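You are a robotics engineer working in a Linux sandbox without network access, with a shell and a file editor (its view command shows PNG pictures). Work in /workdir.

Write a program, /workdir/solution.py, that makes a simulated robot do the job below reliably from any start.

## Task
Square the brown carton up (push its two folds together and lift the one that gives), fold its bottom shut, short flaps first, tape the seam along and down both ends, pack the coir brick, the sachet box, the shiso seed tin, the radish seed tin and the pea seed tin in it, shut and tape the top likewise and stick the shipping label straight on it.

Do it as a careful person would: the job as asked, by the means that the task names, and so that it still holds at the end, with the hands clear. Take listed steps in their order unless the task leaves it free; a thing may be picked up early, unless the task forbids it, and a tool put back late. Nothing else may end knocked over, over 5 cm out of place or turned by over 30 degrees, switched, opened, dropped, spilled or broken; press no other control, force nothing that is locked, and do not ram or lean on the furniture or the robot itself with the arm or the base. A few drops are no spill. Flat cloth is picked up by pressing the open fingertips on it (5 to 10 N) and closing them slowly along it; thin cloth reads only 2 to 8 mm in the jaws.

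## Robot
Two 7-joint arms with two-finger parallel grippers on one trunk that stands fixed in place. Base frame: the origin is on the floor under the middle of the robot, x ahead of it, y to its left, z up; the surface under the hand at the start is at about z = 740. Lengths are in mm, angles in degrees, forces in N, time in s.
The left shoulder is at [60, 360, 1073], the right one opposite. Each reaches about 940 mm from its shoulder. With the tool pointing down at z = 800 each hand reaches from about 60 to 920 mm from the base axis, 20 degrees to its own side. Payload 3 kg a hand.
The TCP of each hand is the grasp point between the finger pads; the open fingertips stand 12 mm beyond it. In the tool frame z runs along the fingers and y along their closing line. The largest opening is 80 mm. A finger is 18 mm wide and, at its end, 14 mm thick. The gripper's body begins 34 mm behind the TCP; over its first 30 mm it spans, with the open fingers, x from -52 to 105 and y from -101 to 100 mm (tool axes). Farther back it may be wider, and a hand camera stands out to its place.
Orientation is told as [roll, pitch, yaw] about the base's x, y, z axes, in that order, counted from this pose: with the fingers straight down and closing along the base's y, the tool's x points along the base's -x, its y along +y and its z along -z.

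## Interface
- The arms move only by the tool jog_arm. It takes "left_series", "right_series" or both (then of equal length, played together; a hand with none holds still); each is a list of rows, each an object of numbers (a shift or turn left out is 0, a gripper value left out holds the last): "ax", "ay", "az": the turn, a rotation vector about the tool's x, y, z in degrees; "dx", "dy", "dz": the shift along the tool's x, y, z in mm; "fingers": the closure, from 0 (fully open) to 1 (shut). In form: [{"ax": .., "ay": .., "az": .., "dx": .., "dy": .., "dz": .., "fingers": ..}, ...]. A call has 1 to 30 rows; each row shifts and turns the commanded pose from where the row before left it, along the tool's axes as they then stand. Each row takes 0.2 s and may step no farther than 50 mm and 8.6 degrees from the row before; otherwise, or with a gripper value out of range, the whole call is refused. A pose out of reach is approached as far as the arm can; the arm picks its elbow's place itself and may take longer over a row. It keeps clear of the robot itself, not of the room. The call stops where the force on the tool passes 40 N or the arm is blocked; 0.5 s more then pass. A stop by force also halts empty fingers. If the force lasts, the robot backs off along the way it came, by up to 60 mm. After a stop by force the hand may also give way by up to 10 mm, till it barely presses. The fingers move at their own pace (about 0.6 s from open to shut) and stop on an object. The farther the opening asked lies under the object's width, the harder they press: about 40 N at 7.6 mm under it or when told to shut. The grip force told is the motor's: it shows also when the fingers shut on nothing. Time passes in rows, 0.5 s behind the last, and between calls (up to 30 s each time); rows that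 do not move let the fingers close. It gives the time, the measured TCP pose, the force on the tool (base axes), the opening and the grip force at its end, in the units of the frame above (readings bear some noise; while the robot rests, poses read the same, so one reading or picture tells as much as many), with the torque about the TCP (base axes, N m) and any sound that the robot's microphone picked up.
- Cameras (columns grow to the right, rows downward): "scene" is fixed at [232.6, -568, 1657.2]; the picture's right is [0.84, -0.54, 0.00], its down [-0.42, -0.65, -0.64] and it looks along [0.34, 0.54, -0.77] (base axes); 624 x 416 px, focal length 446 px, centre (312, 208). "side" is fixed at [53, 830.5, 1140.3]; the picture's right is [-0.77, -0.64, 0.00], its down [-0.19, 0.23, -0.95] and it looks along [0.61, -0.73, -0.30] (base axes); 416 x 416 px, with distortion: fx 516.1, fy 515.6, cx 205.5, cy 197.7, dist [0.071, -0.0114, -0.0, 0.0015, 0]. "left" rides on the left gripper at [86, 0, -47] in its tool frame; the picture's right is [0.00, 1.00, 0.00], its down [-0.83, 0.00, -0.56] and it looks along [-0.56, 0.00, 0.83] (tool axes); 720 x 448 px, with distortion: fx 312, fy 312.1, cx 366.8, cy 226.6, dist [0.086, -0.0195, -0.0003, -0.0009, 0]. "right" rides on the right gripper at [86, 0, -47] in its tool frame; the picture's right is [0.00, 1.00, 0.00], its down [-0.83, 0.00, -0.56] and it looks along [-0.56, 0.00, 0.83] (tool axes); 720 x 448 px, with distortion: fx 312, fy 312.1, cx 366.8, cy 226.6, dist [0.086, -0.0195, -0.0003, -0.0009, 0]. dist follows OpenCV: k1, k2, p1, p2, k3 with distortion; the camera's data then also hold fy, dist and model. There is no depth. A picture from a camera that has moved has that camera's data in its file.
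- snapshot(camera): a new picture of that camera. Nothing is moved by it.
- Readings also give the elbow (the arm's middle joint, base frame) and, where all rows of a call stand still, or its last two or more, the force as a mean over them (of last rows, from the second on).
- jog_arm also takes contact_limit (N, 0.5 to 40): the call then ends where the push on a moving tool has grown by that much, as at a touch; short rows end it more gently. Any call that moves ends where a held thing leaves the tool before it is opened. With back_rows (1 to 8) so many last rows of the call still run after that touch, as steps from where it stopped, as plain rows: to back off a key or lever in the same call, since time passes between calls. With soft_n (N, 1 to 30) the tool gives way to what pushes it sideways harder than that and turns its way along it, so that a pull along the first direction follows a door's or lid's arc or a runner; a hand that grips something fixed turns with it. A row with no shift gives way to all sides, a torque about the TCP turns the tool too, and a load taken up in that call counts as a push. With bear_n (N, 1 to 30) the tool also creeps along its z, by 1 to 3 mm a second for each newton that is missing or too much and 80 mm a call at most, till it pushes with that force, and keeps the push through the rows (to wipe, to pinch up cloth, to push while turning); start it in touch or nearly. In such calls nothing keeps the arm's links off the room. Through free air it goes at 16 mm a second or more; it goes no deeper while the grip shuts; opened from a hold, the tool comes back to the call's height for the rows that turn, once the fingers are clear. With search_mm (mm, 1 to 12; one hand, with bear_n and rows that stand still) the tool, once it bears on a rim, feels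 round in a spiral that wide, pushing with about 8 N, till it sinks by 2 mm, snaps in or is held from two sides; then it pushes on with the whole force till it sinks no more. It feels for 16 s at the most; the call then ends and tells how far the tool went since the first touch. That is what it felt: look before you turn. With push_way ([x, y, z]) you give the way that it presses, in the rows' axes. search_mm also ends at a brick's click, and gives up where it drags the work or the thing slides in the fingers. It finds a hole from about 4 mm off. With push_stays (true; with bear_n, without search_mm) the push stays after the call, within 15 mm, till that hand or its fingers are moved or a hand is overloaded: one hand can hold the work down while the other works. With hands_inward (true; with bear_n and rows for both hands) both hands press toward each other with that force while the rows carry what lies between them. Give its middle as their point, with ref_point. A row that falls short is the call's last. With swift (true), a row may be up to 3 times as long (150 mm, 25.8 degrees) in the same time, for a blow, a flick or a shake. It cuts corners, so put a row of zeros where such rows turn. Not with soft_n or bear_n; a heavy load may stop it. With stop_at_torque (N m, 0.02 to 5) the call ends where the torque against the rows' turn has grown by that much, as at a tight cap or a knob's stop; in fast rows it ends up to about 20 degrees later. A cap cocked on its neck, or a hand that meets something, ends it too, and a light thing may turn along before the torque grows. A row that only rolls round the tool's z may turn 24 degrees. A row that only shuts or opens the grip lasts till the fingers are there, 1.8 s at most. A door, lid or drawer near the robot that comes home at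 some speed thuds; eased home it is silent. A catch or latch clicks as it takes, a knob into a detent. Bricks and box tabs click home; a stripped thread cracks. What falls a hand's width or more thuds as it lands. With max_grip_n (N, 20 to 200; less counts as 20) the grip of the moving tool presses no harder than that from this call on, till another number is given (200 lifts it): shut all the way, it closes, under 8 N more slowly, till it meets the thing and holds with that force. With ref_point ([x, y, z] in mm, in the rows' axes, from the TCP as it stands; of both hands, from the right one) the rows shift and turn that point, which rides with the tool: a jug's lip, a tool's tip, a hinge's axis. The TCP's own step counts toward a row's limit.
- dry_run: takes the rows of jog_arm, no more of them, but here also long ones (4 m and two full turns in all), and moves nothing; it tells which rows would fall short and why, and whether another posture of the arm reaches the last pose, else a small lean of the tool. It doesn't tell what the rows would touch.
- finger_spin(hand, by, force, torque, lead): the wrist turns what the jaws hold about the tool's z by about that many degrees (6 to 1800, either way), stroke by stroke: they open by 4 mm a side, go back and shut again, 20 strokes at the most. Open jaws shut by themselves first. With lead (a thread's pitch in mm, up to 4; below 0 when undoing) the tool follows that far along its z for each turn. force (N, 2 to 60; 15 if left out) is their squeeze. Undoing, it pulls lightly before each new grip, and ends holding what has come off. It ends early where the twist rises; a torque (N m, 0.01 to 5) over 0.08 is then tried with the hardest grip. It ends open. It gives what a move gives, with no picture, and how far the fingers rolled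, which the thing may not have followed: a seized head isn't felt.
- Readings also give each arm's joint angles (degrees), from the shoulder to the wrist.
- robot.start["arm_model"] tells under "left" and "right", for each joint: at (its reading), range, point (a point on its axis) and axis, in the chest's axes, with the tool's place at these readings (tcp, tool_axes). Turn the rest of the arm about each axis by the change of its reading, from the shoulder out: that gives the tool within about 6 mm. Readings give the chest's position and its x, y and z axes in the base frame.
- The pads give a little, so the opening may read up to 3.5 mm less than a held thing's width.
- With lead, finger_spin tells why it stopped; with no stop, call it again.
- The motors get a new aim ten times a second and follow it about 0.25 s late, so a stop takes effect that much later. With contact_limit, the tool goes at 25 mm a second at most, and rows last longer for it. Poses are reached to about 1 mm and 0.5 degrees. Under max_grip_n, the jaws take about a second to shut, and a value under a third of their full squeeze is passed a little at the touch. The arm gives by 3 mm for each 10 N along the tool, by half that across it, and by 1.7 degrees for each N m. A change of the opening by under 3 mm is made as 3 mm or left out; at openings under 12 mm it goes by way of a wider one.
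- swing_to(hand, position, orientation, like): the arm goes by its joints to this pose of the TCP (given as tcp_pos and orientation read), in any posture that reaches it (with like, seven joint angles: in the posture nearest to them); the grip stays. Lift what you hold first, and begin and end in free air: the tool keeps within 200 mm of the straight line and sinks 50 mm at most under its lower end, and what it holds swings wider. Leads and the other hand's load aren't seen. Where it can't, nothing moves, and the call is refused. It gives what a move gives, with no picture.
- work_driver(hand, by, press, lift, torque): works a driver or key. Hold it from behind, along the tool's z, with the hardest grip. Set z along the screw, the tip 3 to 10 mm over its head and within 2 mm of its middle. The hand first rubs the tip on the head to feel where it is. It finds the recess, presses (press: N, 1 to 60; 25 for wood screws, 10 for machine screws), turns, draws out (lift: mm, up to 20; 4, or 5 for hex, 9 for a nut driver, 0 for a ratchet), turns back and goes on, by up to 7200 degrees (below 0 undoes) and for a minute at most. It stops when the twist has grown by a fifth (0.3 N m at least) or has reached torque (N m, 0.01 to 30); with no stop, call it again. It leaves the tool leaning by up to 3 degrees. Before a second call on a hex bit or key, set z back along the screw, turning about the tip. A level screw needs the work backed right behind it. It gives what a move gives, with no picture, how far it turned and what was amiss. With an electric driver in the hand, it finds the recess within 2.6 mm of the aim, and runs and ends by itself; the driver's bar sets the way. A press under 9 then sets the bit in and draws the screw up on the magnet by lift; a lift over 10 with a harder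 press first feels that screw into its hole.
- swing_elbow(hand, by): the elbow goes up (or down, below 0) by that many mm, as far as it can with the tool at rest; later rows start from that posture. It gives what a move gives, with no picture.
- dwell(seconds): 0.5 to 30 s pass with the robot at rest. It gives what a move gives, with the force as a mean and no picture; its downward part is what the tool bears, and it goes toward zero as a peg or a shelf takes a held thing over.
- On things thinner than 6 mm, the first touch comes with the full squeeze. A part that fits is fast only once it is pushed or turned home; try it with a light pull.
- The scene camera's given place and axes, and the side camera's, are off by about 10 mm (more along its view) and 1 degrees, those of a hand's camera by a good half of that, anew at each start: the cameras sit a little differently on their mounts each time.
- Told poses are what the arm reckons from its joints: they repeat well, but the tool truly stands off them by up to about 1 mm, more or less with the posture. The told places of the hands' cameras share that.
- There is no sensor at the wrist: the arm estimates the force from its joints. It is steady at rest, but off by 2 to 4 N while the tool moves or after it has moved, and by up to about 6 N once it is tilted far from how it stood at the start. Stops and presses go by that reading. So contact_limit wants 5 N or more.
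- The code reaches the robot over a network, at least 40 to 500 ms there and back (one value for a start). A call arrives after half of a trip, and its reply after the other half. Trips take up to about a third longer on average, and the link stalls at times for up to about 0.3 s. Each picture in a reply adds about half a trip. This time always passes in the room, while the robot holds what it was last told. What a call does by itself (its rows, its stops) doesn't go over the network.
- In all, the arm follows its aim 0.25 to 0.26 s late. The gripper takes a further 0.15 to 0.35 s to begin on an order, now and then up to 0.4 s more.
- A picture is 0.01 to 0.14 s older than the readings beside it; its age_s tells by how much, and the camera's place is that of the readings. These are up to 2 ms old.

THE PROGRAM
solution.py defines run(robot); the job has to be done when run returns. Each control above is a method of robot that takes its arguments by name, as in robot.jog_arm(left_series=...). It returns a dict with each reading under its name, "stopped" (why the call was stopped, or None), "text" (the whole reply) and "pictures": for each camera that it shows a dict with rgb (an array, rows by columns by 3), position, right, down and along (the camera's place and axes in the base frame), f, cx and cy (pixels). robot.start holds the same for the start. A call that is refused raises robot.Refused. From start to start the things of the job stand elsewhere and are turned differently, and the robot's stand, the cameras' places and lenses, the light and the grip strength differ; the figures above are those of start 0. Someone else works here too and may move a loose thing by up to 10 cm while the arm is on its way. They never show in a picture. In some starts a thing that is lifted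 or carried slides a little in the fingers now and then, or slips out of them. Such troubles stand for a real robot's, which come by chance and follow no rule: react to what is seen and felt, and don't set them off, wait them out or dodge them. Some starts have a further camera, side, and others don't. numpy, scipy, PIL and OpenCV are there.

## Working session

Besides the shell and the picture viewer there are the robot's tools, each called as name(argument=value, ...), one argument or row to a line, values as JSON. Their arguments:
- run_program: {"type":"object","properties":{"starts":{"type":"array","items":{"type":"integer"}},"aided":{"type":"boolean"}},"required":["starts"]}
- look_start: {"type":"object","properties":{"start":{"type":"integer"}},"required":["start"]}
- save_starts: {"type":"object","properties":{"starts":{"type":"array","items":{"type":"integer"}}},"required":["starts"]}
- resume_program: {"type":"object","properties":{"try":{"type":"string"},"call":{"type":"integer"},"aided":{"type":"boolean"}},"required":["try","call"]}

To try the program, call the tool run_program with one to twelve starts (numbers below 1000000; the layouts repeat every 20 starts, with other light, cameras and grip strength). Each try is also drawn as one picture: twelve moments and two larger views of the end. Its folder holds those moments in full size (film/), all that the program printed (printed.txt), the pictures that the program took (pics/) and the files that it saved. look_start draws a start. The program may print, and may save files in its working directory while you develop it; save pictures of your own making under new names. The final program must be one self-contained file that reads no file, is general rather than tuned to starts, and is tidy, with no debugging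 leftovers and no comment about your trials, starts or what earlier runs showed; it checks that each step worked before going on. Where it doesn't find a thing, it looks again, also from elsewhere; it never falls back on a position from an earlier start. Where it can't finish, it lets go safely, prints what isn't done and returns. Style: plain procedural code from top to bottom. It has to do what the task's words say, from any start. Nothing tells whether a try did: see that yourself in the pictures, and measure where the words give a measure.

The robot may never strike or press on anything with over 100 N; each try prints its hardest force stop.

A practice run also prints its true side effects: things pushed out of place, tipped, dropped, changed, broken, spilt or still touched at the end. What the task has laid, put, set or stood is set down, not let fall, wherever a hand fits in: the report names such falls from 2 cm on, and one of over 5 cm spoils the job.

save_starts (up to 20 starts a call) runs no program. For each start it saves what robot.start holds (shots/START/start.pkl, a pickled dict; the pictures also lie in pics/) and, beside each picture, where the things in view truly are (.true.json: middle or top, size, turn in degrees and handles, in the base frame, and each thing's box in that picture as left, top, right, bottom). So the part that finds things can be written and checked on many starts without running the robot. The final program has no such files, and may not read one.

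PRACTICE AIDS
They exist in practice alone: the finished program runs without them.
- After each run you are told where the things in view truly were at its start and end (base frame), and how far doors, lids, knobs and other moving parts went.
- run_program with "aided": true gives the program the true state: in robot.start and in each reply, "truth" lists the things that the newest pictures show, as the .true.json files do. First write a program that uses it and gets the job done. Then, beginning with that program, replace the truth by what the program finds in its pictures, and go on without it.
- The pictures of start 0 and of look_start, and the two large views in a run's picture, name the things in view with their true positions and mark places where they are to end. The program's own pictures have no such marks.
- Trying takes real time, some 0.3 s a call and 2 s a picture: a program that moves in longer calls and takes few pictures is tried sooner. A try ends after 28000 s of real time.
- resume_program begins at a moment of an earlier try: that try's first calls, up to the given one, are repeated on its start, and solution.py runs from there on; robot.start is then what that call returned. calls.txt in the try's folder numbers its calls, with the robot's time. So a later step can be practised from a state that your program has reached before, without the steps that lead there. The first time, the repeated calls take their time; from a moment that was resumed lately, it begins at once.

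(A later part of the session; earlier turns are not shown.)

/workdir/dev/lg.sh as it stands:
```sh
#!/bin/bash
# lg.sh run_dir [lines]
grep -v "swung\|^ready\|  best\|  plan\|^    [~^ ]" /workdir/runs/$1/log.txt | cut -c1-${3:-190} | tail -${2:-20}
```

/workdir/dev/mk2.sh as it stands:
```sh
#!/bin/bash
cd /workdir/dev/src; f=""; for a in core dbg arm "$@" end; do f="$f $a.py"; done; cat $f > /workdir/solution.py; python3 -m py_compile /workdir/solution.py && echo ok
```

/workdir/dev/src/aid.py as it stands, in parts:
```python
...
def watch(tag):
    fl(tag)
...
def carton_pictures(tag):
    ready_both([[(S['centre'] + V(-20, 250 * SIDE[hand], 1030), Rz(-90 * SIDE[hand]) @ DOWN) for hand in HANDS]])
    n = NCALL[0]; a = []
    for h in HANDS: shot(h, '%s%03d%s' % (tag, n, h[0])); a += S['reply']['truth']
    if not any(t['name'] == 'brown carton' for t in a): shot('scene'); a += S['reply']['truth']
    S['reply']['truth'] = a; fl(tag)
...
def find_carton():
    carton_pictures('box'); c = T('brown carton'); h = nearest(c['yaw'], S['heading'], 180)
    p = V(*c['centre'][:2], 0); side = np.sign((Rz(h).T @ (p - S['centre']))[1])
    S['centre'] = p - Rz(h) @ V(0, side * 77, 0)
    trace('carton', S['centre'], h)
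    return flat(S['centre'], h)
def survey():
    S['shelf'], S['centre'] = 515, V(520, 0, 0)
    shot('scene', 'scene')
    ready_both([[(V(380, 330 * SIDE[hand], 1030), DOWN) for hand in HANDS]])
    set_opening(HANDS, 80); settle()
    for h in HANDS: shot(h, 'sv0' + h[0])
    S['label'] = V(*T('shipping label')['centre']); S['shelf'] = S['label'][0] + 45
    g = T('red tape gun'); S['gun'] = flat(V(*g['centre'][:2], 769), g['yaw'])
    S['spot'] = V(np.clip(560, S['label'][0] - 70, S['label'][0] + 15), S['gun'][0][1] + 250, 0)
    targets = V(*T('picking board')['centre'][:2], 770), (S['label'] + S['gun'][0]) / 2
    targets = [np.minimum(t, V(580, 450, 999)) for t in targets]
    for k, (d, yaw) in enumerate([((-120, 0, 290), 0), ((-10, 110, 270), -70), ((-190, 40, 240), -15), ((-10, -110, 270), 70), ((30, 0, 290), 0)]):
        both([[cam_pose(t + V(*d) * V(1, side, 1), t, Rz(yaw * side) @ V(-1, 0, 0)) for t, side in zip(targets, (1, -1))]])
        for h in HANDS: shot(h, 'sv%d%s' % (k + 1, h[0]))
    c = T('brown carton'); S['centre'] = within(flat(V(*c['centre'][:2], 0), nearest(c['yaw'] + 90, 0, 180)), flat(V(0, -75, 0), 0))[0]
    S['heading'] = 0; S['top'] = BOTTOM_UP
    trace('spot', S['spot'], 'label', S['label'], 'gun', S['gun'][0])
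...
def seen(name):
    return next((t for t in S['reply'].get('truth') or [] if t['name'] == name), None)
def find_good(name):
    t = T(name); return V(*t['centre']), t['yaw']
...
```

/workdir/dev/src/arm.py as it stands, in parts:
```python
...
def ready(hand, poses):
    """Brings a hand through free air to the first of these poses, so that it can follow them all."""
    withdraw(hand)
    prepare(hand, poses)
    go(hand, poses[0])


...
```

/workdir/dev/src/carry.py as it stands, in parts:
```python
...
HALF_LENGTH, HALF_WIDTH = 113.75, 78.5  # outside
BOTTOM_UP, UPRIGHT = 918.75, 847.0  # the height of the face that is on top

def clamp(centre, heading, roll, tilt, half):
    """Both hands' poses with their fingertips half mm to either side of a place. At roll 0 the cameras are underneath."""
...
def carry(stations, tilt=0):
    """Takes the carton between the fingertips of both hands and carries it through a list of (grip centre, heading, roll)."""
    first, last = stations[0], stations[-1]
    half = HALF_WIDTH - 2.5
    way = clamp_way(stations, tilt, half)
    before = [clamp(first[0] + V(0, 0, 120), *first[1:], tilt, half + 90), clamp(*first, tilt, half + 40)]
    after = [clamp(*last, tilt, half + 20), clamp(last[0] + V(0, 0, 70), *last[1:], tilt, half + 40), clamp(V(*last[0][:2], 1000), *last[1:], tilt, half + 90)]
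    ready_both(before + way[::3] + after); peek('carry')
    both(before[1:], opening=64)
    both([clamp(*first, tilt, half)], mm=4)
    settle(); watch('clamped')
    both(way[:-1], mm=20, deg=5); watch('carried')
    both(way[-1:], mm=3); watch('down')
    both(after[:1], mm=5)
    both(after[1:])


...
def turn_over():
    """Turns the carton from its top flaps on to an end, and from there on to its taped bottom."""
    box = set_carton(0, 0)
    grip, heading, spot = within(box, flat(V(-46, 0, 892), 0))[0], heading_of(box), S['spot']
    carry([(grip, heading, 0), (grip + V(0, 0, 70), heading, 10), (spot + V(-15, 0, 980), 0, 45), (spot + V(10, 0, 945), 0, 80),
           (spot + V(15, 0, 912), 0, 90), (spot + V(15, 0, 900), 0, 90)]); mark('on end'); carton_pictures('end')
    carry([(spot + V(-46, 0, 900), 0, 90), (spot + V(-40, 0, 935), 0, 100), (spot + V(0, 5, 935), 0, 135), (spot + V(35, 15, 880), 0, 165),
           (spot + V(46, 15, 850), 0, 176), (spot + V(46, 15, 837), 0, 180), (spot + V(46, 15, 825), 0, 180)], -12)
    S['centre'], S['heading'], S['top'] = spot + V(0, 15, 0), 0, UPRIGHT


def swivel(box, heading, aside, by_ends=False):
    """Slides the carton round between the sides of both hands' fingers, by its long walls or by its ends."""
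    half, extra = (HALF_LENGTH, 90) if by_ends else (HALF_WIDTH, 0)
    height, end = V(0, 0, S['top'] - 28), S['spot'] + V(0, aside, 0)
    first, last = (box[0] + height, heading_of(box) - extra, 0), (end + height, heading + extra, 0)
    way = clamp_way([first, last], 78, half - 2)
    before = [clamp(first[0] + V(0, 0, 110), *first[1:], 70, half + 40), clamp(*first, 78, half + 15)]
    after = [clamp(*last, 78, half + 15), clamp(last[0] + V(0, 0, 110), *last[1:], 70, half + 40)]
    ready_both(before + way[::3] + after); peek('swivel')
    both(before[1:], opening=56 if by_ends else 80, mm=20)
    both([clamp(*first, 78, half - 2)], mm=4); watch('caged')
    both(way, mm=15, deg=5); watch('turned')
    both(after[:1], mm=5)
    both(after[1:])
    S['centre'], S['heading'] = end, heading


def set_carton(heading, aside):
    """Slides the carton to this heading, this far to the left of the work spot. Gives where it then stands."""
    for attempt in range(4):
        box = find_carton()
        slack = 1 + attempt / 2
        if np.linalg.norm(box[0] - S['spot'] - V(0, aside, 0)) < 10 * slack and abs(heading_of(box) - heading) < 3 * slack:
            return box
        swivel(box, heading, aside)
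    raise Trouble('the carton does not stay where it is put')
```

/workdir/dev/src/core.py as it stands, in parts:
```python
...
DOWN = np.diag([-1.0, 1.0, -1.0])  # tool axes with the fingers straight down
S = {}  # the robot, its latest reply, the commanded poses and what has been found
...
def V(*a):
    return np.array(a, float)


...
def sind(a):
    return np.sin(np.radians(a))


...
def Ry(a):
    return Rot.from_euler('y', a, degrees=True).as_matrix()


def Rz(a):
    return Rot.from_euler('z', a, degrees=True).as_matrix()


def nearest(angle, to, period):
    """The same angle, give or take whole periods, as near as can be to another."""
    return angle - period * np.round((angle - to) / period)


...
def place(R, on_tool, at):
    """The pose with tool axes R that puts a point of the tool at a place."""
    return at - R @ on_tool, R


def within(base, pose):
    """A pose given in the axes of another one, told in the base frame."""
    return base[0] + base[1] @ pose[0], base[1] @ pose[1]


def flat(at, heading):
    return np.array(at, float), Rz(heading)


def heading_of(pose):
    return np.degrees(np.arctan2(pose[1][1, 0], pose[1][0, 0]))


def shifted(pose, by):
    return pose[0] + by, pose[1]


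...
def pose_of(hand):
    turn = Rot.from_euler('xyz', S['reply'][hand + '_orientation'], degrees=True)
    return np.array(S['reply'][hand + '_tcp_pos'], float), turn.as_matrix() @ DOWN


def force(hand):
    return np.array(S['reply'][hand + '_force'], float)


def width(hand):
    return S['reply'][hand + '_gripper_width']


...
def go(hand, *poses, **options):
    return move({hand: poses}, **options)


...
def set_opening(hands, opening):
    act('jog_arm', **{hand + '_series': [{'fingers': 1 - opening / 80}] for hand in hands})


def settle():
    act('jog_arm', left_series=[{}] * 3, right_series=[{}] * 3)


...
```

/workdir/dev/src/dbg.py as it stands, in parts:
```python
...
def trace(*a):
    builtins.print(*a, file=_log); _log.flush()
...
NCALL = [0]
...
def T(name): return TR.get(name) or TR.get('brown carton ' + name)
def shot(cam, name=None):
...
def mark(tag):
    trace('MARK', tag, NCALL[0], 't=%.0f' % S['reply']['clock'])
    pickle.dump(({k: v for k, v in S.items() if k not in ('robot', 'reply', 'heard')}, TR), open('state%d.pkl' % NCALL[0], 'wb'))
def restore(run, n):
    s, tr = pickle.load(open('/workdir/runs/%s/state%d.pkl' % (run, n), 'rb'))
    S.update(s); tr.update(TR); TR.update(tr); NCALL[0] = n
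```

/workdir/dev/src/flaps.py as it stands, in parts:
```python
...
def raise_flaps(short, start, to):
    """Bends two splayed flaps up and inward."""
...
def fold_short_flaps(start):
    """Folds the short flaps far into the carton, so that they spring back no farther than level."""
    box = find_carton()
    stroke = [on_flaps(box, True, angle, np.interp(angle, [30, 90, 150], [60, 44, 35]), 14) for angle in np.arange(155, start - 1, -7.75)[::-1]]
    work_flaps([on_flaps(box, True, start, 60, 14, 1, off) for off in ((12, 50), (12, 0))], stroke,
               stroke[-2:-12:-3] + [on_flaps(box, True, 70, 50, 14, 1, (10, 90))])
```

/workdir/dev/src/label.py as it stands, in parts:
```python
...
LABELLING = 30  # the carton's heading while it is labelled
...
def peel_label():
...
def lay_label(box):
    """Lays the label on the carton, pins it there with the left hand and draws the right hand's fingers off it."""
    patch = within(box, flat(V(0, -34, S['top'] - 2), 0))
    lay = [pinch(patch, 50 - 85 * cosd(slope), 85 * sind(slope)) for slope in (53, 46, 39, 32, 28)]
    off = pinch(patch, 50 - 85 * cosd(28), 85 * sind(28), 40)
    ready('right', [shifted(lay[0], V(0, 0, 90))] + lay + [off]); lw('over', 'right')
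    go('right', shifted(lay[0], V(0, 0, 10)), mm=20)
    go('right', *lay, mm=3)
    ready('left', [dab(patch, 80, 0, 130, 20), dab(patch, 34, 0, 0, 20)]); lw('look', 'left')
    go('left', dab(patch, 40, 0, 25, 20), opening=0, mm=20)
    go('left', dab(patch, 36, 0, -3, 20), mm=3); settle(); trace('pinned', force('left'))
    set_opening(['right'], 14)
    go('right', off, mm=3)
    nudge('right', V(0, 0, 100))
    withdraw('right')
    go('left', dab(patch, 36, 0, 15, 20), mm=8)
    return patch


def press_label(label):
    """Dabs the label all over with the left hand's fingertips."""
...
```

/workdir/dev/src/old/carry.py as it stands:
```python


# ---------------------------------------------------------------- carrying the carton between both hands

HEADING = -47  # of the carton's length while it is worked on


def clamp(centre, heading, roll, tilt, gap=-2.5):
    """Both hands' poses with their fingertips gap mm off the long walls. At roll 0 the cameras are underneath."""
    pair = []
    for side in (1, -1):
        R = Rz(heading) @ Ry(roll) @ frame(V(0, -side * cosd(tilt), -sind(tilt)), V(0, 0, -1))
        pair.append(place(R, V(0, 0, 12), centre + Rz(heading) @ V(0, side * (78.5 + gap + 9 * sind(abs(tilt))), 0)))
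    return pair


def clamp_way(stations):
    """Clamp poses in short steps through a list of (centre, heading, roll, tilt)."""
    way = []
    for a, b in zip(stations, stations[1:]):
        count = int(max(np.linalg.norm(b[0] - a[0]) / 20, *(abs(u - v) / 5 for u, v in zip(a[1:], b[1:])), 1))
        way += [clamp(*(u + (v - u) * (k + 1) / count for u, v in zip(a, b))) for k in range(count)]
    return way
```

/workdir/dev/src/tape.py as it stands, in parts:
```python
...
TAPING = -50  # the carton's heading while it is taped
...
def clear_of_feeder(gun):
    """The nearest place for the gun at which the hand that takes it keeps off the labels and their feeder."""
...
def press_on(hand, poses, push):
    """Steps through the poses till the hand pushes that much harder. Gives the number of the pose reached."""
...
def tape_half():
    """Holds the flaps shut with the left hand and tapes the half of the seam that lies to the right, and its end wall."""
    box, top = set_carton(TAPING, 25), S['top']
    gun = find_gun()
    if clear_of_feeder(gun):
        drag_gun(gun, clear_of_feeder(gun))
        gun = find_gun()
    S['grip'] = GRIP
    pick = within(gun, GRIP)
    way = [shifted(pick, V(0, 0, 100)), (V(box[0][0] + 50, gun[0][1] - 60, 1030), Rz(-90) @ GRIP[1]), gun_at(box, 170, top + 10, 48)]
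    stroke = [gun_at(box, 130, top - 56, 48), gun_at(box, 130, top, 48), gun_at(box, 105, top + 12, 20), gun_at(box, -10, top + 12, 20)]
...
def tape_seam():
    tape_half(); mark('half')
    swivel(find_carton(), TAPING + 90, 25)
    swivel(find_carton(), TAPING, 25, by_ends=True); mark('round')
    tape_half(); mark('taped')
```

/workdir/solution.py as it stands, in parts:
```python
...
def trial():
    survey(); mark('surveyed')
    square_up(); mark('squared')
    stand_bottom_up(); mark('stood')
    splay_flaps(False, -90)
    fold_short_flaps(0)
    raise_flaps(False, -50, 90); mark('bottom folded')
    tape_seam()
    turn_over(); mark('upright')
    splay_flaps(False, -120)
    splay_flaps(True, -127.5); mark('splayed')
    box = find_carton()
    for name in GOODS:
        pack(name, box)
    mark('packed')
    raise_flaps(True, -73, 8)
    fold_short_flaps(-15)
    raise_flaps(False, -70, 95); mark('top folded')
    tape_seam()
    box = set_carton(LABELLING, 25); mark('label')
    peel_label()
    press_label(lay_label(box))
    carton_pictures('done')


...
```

```bash
cd /workdir/dev/src; cat > pack.py <<'EOF'


# ---------------------------------------------------------------- packing

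# Each good's width, length and height, its middle's place in the carton as it is let go, and how far it leans then.
# The first three lean so that the gripper passes over the end wall.
GOODS = {
    'coir brick': (V(52, 100, 34), V(29, 18, 776), 19),
    'sachet box': (V(48, 85, 30), V(-38, 25, 776), 19),
    'shiso seed tin': (V(54, 54, 40), V(-24, -43, 779), 14),
    'radish seed tin': (V(54, 54, 40), V(0, 43, 801), 0),
    'pea seed tin': (V(54, 54, 40), V(0, -15, 804), 0),
}


def snug_up(box, size, start, end):
    """Slides a packed good under the left hand's fingertips toward the middle, out of the way of the short flaps."""
    def on_top(at, up):
        R = Ry(-19 * np.sign(start[0])) @ Rz(-90) @ Ry(22) @ DOWN
        return within(box, place(R, V(-9, -14 * np.sign(start[0]), 12), V(*at, FLOOR + size[2] + up)))
    go('left', on_top(start, 20), opening=0, mm=10)
    gaps = np.arange(6, -8, -1.5)
    gap = gaps[press_on('left', [on_top(start, gap) for gap in gaps], V(0, 0, -2.5))]; trace('snug', gap, force('left'))
    go('left', on_top(end, gap - 1.5), mm=3); trace('   ', force('left')); watch('snug')
    go('left', on_top(end, 30), mm=8)


def pack(name, box):
    size, slot, lean = GOODS[name]
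    at, heading = find_good(name)
    facing = -90 if slot[1] > 0 or not lean else 90
    grip = place(Ry(22 if lean else 15) @ DOWN, V(0, 0, 12), V(0, 0, size[2] / 2 - (12 if lean else 17)))
    drop = within(box, within((slot, Ry(-np.sign(slot[0]) * lean) @ Rz(facing)), grip))
    pick = within(flat(V(*at[:2], 746 + size[2] / 2), facing if 'tin' in name else nearest(heading + 90, facing, 180)), grip)
    way = [shifted(pick, V(0, 0, 150)), shifted(drop, V(0, 0, 150))]
    ready('left', [shifted(pick, V(0, 0, 170)), pick] + way + [drop])
    go('left', shifted(pick, V(0, 0, 110)), opening=size[0] + 18); shot('left', 'good%03d' % NCALL[0])
    go('left', shifted(pick, V(0, 0, 25))); go('left', pick, mm=8)
    set_opening(['left'], 0); settle(); trace(name, 'width', width('left'), S['reply']['left_grasp_force'])
    go('left', *way, mm=25); shot('left', 'held%03d' % NCALL[0]); t = seen(name); trace(t and box[1].T @ (V(*t['centre']) - box[0]), force('left'))
    go('left', shifted(drop, V(0, 0, 40)), mm=20)
    touched = go('left', drop, mm=4, contact_limit=7); a = pose_of('left')[0]; settle()
    trace('touch', touched, pose_of('left')[0] - drop[0])
    set_opening(['left'], size[0] + 5); settle()
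    go('left', shifted(drop, V(0, 0, 30) + box[1] @ V(-np.sign(slot[0]) * 30 * sind(lean), 0, 0)), mm=8); t = seen(name)
    trace('let go', t and (box[1].T @ (V(*t['centre']) - box[0]), t['tilt'], t['yaw']))
    if name == 'coir brick':
        snug_up(box, size, (36, 18), (27, 23))
    if name == 'sachet box':
        snug_up(box, size, (-33, 25), (-14, 31))
    go('left', way[1]); shot('left', 'in%03d' % NCALL[0])
    for n in GOODS:
        t = seen(n)
        if t and t['centre'][1] < box[0][1] + 100: trace('packed', n, box[1].T @ (V(*t['centre']) - box[0]), t['tilt'], t['yaw'])
EOF
python3 - <<'EOF'
s = open('carry.py').read()
s = s.replace("BOTTOM_UP, UPRIGHT = 918.75, 847.0  # the height of the face that is on top", "BOTTOM_UP, UPRIGHT = 918.75, 845.5  # the height of the face that is on top\nFLOOR = 747.0  # inside")
s = s.replace("def swivel(box, heading, aside, by_ends=False)", "def swivel(box, heading, by_ends=False)").replace("V(0, 0, S['top'] - 28), S['spot'] + V(0, aside, 0)", "V(0, 0, S['top'] - 28), S['spot']")
s = s.replace("def set_carton(heading, aside):", "def set_carton(heading):").replace("to this heading, this far to the left of the work spot.", "to the work spot, with this heading.").replace("box[0] - S['spot'] - V(0, aside, 0)", "box[0] - S['spot']").replace("swivel(box, heading, aside)", "swivel(box, heading)").replace("set_carton(0, 0)", "set_carton(0)")
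s = s.replace("""    carry([(grip, heading, 0), (grip + V(0, 0, 70), heading, 10), (spot + V(-15, 0, 980), 0, 45), (spot + V(10, 0, 945), 0, 80),
           (spot + V(15, 0, 912), 0, 90), (spot + V(15, 0, 900), 0, 90)])""", """    carry([(grip, heading, 0), (grip + V(0, 0, 70), heading, 10), (spot + V(-15, 10, 980), 0, 45), (spot + V(10, 20, 945), 0, 80),
           (spot + V(15, 20, 912), 0, 90), (spot + V(15, 20, 900), 0, 90)])""")
s = s.replace("""    carry([(spot + V(-46, 0, 900), 0, 90), (spot + V(-40, 0, 935), 0, 100), (spot + V(0, 5, 935), 0, 135), (spot + V(35, 15, 880), 0, 165),
           (spot + V(46, 15, 850), 0, 176), (spot + V(46, 15, 837), 0, 180), (spot + V(46, 15, 825), 0, 180)], -12)
    S['centre'], S['heading'], S['top'] = spot + V(0, 15, 0), 0, UPRIGHT""", """    carry([(spot + V(-46, 20, 900), 0, 90), (spot + V(-40, 20, 935), 0, 100), (spot + V(0, 10, 935), 0, 135), (spot + V(35, 0, 880), 0, 165),
           (spot + V(46, 0, 850), 0, 176), (spot + V(46, 0, 837), 0, 180), (spot + V(46, 0, 825), 0, 180)], -12)
    S['centre'], S['heading'], S['top'] = spot, 0, UPRIGHT""")
s = s.replace("after = [clamp(*last, tilt, half + 20)", "after = [clamp(*last, tilt, half + 12)")
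open('carry.py', 'w').write(s)
s = open('tape.py').read()
s = s.replace("set_carton(TAPING, 25)", "set_carton(TAPING)").replace("TAPING + 90, 25)", "TAPING + 90)").replace("TAPING, 25, by", "TAPING, by")
open('tape.py', 'w').write(s)
s = open('label.py').read()
s = s.replace("S['top'] - 2)", "S['top'] - 0.5)")
open('label.py', 'w').write(s)
s = open('aid.py').read()
s = s.replace("S['gun'][0][1] + 250, 0)", "(clear_of_feeder(S['gun']) or S['gun'])[0][1] + 272, 0)")
s = s.replace("""    trace('carton', S['centre'], h)
""", """    w = T('brown carton right wall'); o = Rz(h).T @ (V(*w['centre'][:2], 0) - S['centre'])
    S['shear'] = 0
    if abs(abs(o[0]) - 112) < 8 and abs(o[1]) < 8:
        S['centre'] = S['centre'] + Rz(h) @ V(o[0] - np.sign(o[0]) * 112, 0, 0); S['shear'] = np.degrees((o[0] - np.sign(o[0]) * 112) / 77 * side)
    trace('carton', S['centre'], h, S['shear'])
""")
open('aid.py', 'w').write(s)
EOF
cp t9.py job.py; sed -i 's/LABELLING, 25/LABELLING/; s/^    box = find_carton()$/    box = find_carton(); box = flat(box[0], heading_of(box) + S["shear"])/' job.py
cat > t9.py <<'EOF'
def trial():
    restore('091_start5', 450); S['top'] = UPRIGHT; S['spot'] = V(498, 50, 0)
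    box = find_carton(); box = flat(box[0], heading_of(box) + S["shear"])
    for name in GOODS:
        pack(name, box)
    mark('packed')
    raise_flaps(True, -73, 8)
    fold_short_flaps(-15)
    raise_flaps(False, -70, 95); mark('top folded')
    tape_seam()
    box = set_carton(LABELLING); mark('label')
    peel_label()
    press_label(lay_label(box))
    carton_pictures('done')
EOF
../mk2.sh square carry flaps tape pack label aid t9
```

```text
ok
```

resume_program(
  try="091_start5",
  call=450,
  aided=true,
)

```text
start 5: the program ran to its end; ended at 1069 s after 219 calls; force stops 1, the hardest at 45 N; side effects: kit carton front top is still touched; kit carton back top is still touched; picture: runs/092_start5/film.png
truly, at the start (base frame, mm): brown carton middle [425.0, 116.0, 742.0], turned -59.0 degrees; coir brick middle [422.0, 396.0, 763.0], turned 77.0 degrees; brown carton inside top [387.0, 93.0, 818.0], turned -59.0 degrees; sachet box middle [557.0, 359.0, 761.0], turned 70.0 degrees; shiso seed tin middle [604.0, 443.0, 766.0], turned 66.0 degrees; radish seed tin middle [515.0, 468.0, 766.0], turned 76.0 degrees; pea seed tin middle [426.0, 493.0, 766.0], turned 86.0 degrees; shipping label middle [483.0, -409.0, 815.0], turned -90.0 degrees; brown carton back top flap middle [579.0, 34.0, 751.0], turned to 0.0 degrees (shut 90.0, open 0.0); brown carton back wall middle [503.0, -12.0, 751.0], turned to 178.0 degrees (shut 90.0, open 0.0); brown carton right wall middle [521.0, -42.0, 744.0], turned to 2.0 degrees (shut 90.0, open 0.0); picking board middle [502.0, 422.0, 743.0], turned 74.0 degrees; brown carton back bottom flap middle [427.0, -58.0, 751.0], turned to 0.0 degrees (shut 90.0, open 0.0); brown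 carton right bottom flap middle [449.0, -86.0, 744.0], turned to -0.0 degrees (shut 90.0, open 0.0); brown carton front top flap middle [501.0, 162.0, 742.0], turned to 0.0 degrees (shut 90.0, open 0.0); red tape gun middle [498.0, -236.0, 769.0], turned 11.0 degrees
truly, at the end (base frame, mm): brown carton middle [451.0, -2.0, 792.0], turned 130.0 degrees; radish seed tin middle [538.0, 77.0, 798.0], turned 32.0 degrees; pea seed tin middle [499.0, 42.0, 803.0], turned 38.0 degrees; shipping label middle [483.0, -409.0, 815.0], turned -90.0 degrees; brown carton right top flap middle [461.0, 105.0, 841.0], turned to 87.5 degrees (shut 90.0, open 0.0); brown carton front top flap middle [477.0, 20.0, 860.0], turned to 63.8 degrees (shut 90.0, open 0.0); brown carton back top flap middle [560.0, 94.0, 880.0], turned to 12.5 degrees (shut 90.0, open 0.0); brown carton right wall middle [436.0, 134.0, 792.0], turned to 88.8 degrees (shut 90.0, open 0.0); brown carton left top flap middle [555.0, -9.0, 838.0], turned to 92.1 degrees (shut 90.0, open 0.0); brown carton back wall middle [566.0, 99.0, 792.0], turned to 91.2 degrees (shut 90.0, open 0.0); brown carton back bottom flap middle [537.0, 74.0, 742.0], turned to 90.0 degrees (shut 90.0, open 0.0); brown carton left wall middle [581.0, -37.0, 792.0], turned to 88.8 degrees (shut 90.0, open 0.0); red tape gun middle [477.0, -229.0, 769.0], turned 0.0 degrees; label feeder middle [516.0, -409.0, 777.0], turned -90.0 degrees; picking board middle [502.0, 422.0, 743.0], turned 74.0 degrees; white t-shirt middle [826.0, 230.0, 782.0], its own corners (two of the hem, then the upper outer ends) [[703.0, 228.0, 744.0], [841.0, 250.0, 741.0], [734.0, 105.0, 742.0], [753.0, 292.0, 741.0]], the middle of its top edge [955.0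, 201.0, 744.0], 13% lying open
truly, parts that move: brown carton back top flap turns from 90 (shut) to 0 (open) degrees: 0 at the start, -115.3 to 60.7 on the way, 12.5 at the end; brown carton back wall turns from 90 (shut) to 0 (open) degrees: 178 at the start, 45 to 178 on the way, 91.2 at the end; brown carton right wall turns from 90 (shut) to 0 (open) degrees: 2 at the start, 2 to 135 on the way, 88.8 at the end; brown carton back bottom flap turns from 90 (shut) to 0 (open) degrees: 0 at the start, -89.1 to 90.3 on the way, 90 at the end; brown carton right bottom flap turns from 90 (shut) to 0 (open) degrees: -0 at the start, -0 to 152.4 on the way, 89.7 at the end; brown carton front top flap turns from 90 (shut) to 0 (open) degrees: 0 at the start, -116.2 to 90.3 on the way, 63.8 at the end; brown carton left top flap turns from 90 (shut) to 0 (open) degrees: 0 at the start, -125.5 to 159.8 on the way, 92.1 at the end; brown carton left wall turns from 90 (shut) to 0 (open) degrees: 2 at the start, 2 to 135 on the way, 88.8 at the end
```

```bash
/workdir/dev/lg.sh 092_start5 400 170 | grep -v "^wall\|^low\|^high\|^pressed #\|^end\|^off\|^back\|^near\|^box\|^caged"
```

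```text
carton [499.  29.   0.] -1.0 2.5012043619619715
coir brick width 51.5 40.5
[ 26.4  15.3 927. ] [-3.2  0.4 -0.9]
touch False [-3.  -0.8  0.4]
let go (array([ 30.5,  17.2, 764. ]), 7, 1.0)
snug -3.0 [-1.9  1.3  5.9]
    [-0.7 -1.6  5.8]
snug #483 t=779 c=[501.0, -48.0, 792.0] yaw 179.0 tilt 90 [87.5] baB=90 baT=-66 frB=90 leB=90 leT=-72 riB=90 | FL[-0.7 -1.6  5.8] FR[-0.8  0.8 -0.8]
packed coir brick [ 21.5  19.4 763. ] 5 5.0
sachet box width 46.3 41.0
[-39.4  24.  927. ] [-2.2  0.3  0. ]
   #501 t=805 ["stopped in row 9 (left hand): the force on the tool changed by as much as was asked; the commanded pose now lies on the row's line, as far along as the to
touch True [-1.3  0.1 14.6]
let go (array([-44.4,  23.1, 762. ]), 0, -1.0)
snug -3.0 [-2.4  0.6  7. ]
    [-2.  -1.5  2.6]
snug #514 t=824 c=[503.0, -46.0, 792.0] yaw 179.0 tilt 90 [87.5] baB=90 baT=-66 frB=90 leB=90 riB=90 riT=-73 | FL[-2.  -1.5  2.6] FR[ 0.   1.1 -0.1]
packed coir brick [ 23.6  21.3 763. ] 5 5.0
packed sachet box [-42.3  26.1 762. ] 0 2.0
shiso seed tin width 52.0 40.7
[-26.1 -43.4 928. ] [-1.3  0.  -1.1]
touch False [-1.6  0.3 -0.7]
let go (array([-28.1, -42.3, 766. ]), 7, 68.0)
packed coir brick [ 23.6  21.3 763. ] 5 5.0
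packed sachet box [-42.3  27.1 762. ] 0 2.0
packed shiso seed tin [-28.1 -42.3 766. ] 7 68.0
radish seed tin width 52.4 40.9
[  0.1  43.  951. ] [-1.7  1.5 -0.3]
touch False [ 1.7  1.3 -0.1]
let go (array([  1.2,  43.9, 799. ]), 4, 78.0)
packed coir brick [ 23.6  21.3 763. ] 5 5.0
packed sachet box [-42.3  27.1 762. ] 0 2.0
packed shiso seed tin [-28.1 -42.3 766. ] 7 68.0
packed radish seed tin [  1.2  43.9 799. ] 4 78.0
pea seed tin width 52.4 40.9
[ -1.4 -15.  954. ] [-1.1 -0.4 -0.6]
   #576 t=919 ["stopped in row 10 (left hand): the force on the tool changed by as much as was asked; the commanded pose now lies on the row's line, as far along as the t
touch True [-2.1  0.8  1.7]
let go (array([ -0.3, -12. , 803. ]), 8, 84.0)
packed coir brick [ 23.6  21.3 763. ] 5 5.0
packed sachet box [-42.3  27.1 762. ] 0 2.0
packed shiso seed tin [-27.1 -42.4 766. ] 7 68.0
packed radish seed tin [  1.2  43.9 799. ] 4 78.0
packed pea seed tin [ -0.3 -12.  803. ] 8 84.0
MARK packed 582 t=925
carton [501.  31.   0.] -1.0 2.5012043619619715
pushed #598 t=954 c=[505.0, -46.0, 792.0] yaw 180.0 tilt 90 [87.5] baT=-66 frT=-66 leB=90 leT=8 riB=90 riT=7 | FL[ 0.6 -0.9  0.3] FR[-2.2 -0.3  0.4]
carton [502.  31.   0.] 0.0 2.232303097912298
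pushed #614 t=989 c=[502.0, -46.0, 792.0] yaw 179.0 tilt 90 [87.5] baB=90 leB=90 leT=159 riB=90 riT=144 | FL[-6.5 -0.3  3.1] FR[9.4 0.8 6.8]
carton [499.  30.   0.] -1.0 2.5012043619619715
   MOVED #630 coir brick [520.0, 46.0, 763.0] 4.0 -> [519.0, 22.0, 763.0] 5.0 L [502.4, 67.6, 864.6] R [498.6, -10.2, 858.9]
   MOVED #630 sachet box [453.0, 50.0, 762.0] 1.0 -> [453.0, 24.0, 762.0] 1.0 L [502.4, 67.6, 864.6] R [498.6, -10.2, 858.9]
   MOVED #630 shiso seed tin [470.0, -19.0, 766.0] 67.0 -> [470.0, -45.0, 766.0] 68.0 L [502.4, 67.6, 864.6] R [498.6, -10.2, 858.9]
pushed #630 t=1020 c=[500.0, -76.0, 792.0] yaw 179.0 tilt 90 [88.2] baB=90 baT=60 frB=90 frT=90 leT=93 riT=90 | FL[-3.6 -0.3 22.9] FR[1.7 4.  6.3]
   MOVED #632 brown carton [500.0, -76.0, 792.0] 179.0 -> [498.0, -91.0, 792.0] 179.0 L [501.4, 112.4, 1000.0] R [498.4, -54.2, 999.8]
   MOVED #632 coir brick [519.0, 22.0, 763.0] 5.0 -> [518.0, 7.0, 763.0] 5.0 L [501.4, 112.4, 1000.0] R [498.4, -54.2, 999.8]
   MOVED #632 sachet box [453.0, 24.0, 762.0] 1.0 -> [452.0, 9.0, 762.0] 1.0 L [501.4, 112.4, 1000.0] R [498.4, -54.2, 999.8]
   MOVED #632 shiso seed tin [470.0, -45.0, 766.0] 68.0 -> [468.0, -60.0, 766.0] 68.0 L [501.4, 112.4, 1000.0] R [498.4, -54.2, 999.8]
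   MOVED #632 radish seed tin [496.0, 43.0, 798.0] 80.0 -> [495.0, 28.0, 798.0] 80.0 L [501.4, 112.4, 1000.0] R [498.4, -54.2, 999.8]
   MOVED #632 pea seed tin [496.0, -12.0, 803.0] 85.0 -> [494.0, -27.0, 803.0] 86.0 L [501.4, 112.4, 1000.0] R [498.4, -54.2, 999.8]
MARK top folded 632 t=1027
carton [497. -14.   0.] -1.0 1.744230305863952
   MOVED #647 coir brick [517.0, 6.0, 763.0] 4.0 -> [534.0, 42.0, 763.0] -44.0 L [567.9, 105.7, 829.4] R [430.5, -9.1, 827.6]
   MOVED #647 sachet box [451.0, 7.0, 762.0] 0.0 -> [490.0, 93.0, 762.0] -48.0 L [567.9, 105.7, 829.4] R [430.5, -9.1, 827.6]
   MOVED #647 shiso seed tin [467.0, -63.0, 766.0] 67.0 -> [449.0, 34.0, 766.0] 19.0 L [567.9, 105.7, 829.4] R [430.5, -9.1, 827.6]
   MOVED #647 pea seed tin [494.0, -28.0, 803.0] 87.0 -> [492.0, 37.0, 803.0] 38.0 L [567.9, 105.7, 829.4] R [430.5, -9.1, 827.6]
turned #647 t=1045 c=[446.0, -7.0, 792.0] yaw 131.0 tilt 90 [88.8] baB=90 baT=37 frB=90 frT=40 leT=92 riB=90 | FL[0.8 1.4 2.3] FR[-2.9 -3.6 -1. ]
carton [502.8  43.9   0. ] -49.0 0.3582015647291515
gun ([477.0, -229.0, 769.0], 0.0)
   #665 t=1069 ['stops so far: 1, the hardest at 45 N', 'stopped in row 5 (left hand): the force on the tool passed its limit at 45 N (the readings are from after the sto
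  File "solution.py", line 692, in hold_shut
    go('left', hold_pose(box, -7.5), opening=64, mm=4); settle(); watch('held')
  File "solution.py", line 161, in go
    return move({hand: poses}, **options)
  File "solution.py", line 154, in move
    raise Trouble(reply['stopped'] or 'a hand fell short of its aim')
<run_path>.Trouble: stopped in row 5 (left hand): the force on the tool passed its limit at 45 N (the readings are from after the stop); the commanded pose is now the mea

TROUBLE stopped in row 5 (left hand): the force on the tool passed its limit at 45 N (the readings are from after the stop); the commanded pose is now the measured one
 qL [-71. -30. 112. 139.  55.  28. -51.] qR [ -93.   76.  116.  161.  -90.   76. -105.]
 #665 t=1069 c=[450.0, -3.0, 792.0] yaw 130.0 tilt 90 [88.8] baT=12 frB=90 frT=67 leT=92 riB=90 riT=88 | FL[-2.3 -1.5  4.6] FR[ 2.1  0.1 -1.2]
left [479.8  75.  879.3] [5.4, -9.9, -48.5]
right [ 439.2 -233.7 1021.8] [-0.3, 30.0, -179.3]
```

```bash
cd /workdir/dev/src; wc -l *.py; cat ../mk2.sh; cat core.py
```

```text
   62 aid.py
  173 arm.py
   90 carry.py
  184 core.py
   68 dbg.py
   11 end.py
   55 flaps.py
   23 job.py
   59 label.py
   54 pack.py
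   60 square.py
   18 t10.py
   14 t9.py
  118 tape.py
  989 total
#!/bin/bash
cd /workdir/dev/src; f=""; for a in core dbg arm "$@" end; do f="$f $a.py"; done; cat $f > /workdir/solution.py; python3 -m py_compile /workdir/solution.py && echo ok
"""Makes up a flat carton, tapes its bottom, packs five goods in it, tapes its top and labels it."""
import cv2
import numpy as np
from scipy.optimize import least_squares
from scipy.spatial.transform import Rotation as Rot

TABLE = 740.0
SHELF_HEIGHT = 1378.0  # of the lamp under the shelf that overhangs the back of the table
HANDS = ('left', 'right')
SIDE = {'left': 1, 'right': -1}
DOWN = np.diag([-1.0, 1.0, -1.0])  # tool axes with the fingers straight down

S = {}  # the robot, its latest reply, the commanded poses and what has been found


class Trouble(Exception):
    """A step did not work out."""


# ---------------------------------------------------------------- geometry

def V(*a):
    return np.array(a, float)


def unit(v):
    return np.array(v, float) / np.linalg.norm(v)


def sind(a):
    return np.sin(np.radians(a))


def cosd(a):
    return np.cos(np.radians(a))


def Rx(a):
    return Rot.from_euler('x', a, degrees=True).as_matrix()


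def Ry(a):
    return Rot.from_euler('y', a, degrees=True).as_matrix()


def Rz(a):
    return Rot.from_euler('z', a, degrees=True).as_matrix()


def nearest(angle, to, period):
    """The same angle, give or take whole periods, as near as can be to another."""
    return angle - period * np.round((angle - to) / period)


def frame(z, x):
    """Axes with this z and with their x as near as can be to that one."""
    z = unit(z)
    x = unit(x - z * np.dot(x, z))
    return np.column_stack([x, np.cross(z, x), z])


def place(R, on_tool, at):
    """The pose with tool axes R that puts a point of the tool at a place."""
    return at - R @ on_tool, R


def within(base, pose):
    """A pose given in the axes of another one, told in the base frame."""
    return base[0] + base[1] @ pose[0], base[1] @ pose[1]


def flat(at, heading):
    return np.array(at, float), Rz(heading)


def heading_of(pose):
    return np.degrees(np.arctan2(pose[1][1, 0], pose[1][0, 0]))


def shifted(pose, by):
    return pose[0] + by, pose[1]


def turn_between(a, b):
    return Rot.from_matrix(a[1].T @ b[1]).as_rotvec()


def between(a, b, t):
    return a[0] + (b[0] - a[0]) * t, a[1] @ Rot.from_rotvec(turn_between(a, b) * t).as_matrix()


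def fractions(a, b, mm, deg):
    """Even steps from pose a to pose b, none longer than mm or deg."""
    n = max(np.linalg.norm(b[0] - a[0]) / mm, np.degrees(np.linalg.norm(turn_between(a, b))) / deg, 1)
    return np.arange(1, np.ceil(n) + 1) / np.ceil(n)


# ---------------------------------------------------------------- moving

def act(control, **arguments):
    S['reply'] = getattr(S['robot'], control)(**arguments)
    S['heard'] += S['reply']['text'] + '\n'
    return S['reply']


def pose_of(hand):
    turn = Rot.from_euler('xyz', S['reply'][hand + '_orientation'], degrees=True)
    return np.array(S['reply'][hand + '_tcp_pos'], float), turn.as_matrix() @ DOWN


def force(hand):
    return np.array(S['reply'][hand + '_force'], float)


def width(hand):
    return S['reply'][hand + '_gripper_width']


def joints(hand):
    return np.array(S['reply'][hand + '_joint angles'], float)


def take_poses_as_read():
    for hand in HANDS:
        S[hand] = pose_of(hand)


def row(a, b):
    shift, turn = a[1].T @ (b[0] - a[0]), np.degrees(turn_between(a, b))
    return dict(zip(('dx', 'dy', 'dz', 'ax', 'ay', 'az'), map(float, [*shift, *turn])))


def move(ways, mm=40, deg=8, opening=None, **options):
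    """Takes each hand in ways through its list of poses, all in step. Tells whether a touch ended the move."""
    poses = {hand: [S[hand]] for hand in ways}
    for aims in zip(*ways.values()):
        legs = {hand: (poses[hand][-1], aim) for hand, aim in zip(ways, aims)}
        steps = max((fractions(*leg, mm, deg) for leg in legs.values()), key=len)
        for hand, leg in legs.items():
            poses[hand] += [between(*leg, t) for t in steps]
    rows = {hand: [row(a, b) for a, b in zip(way, way[1:])] for hand, way in poses.items()}
    if opening is not None:
        for hand in rows:
            rows[hand][0]['fingers'] = 1 - opening / 80
    count = min(map(len, rows.values()))
    batch = int(np.ceil(count / np.ceil(count / 30)))
    for i in range(0, count, batch):
        reply = act('jog_arm', **{hand + '_series': rows[hand][i:i + batch] for hand in rows}, **options)
        if reply['stopped'] or 'out of reach' in reply['text']:
            for hand in ways:
                S[hand] = pose_of(hand)
            if reply['stopped'] and 'contact_limit' in options:
                return True
            raise Trouble(reply['stopped'] or 'a hand fell short of its aim')
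    for hand, way in poses.items():
        S[hand] = way[-1]
    return False


def go(hand, *poses, **options):
    return move({hand: poses}, **options)


def both(pairs, **options):
    """Takes the two hands through a list of (left, right) poses."""
    return move(dict(zip(HANDS, zip(*pairs))), **options)


def nudge(hand, by, **options):
    return go(hand, shifted(S[hand], by), **options)


def set_opening(hands, opening):
    act('jog_arm', **{hand + '_series': [{'fingers': 1 - opening / 80}] for hand in hands})


def settle():
    act('jog_arm', left_series=[{}] * 3, right_series=[{}] * 3)


def begin(robot):
    S.update(robot=robot, reply=robot.start, heard='', model=ARM_MODEL(robot), chest=V(*robot.start['chest position']),
             load={hand: [] for hand in HANDS})
    take_poses_as_read()
```

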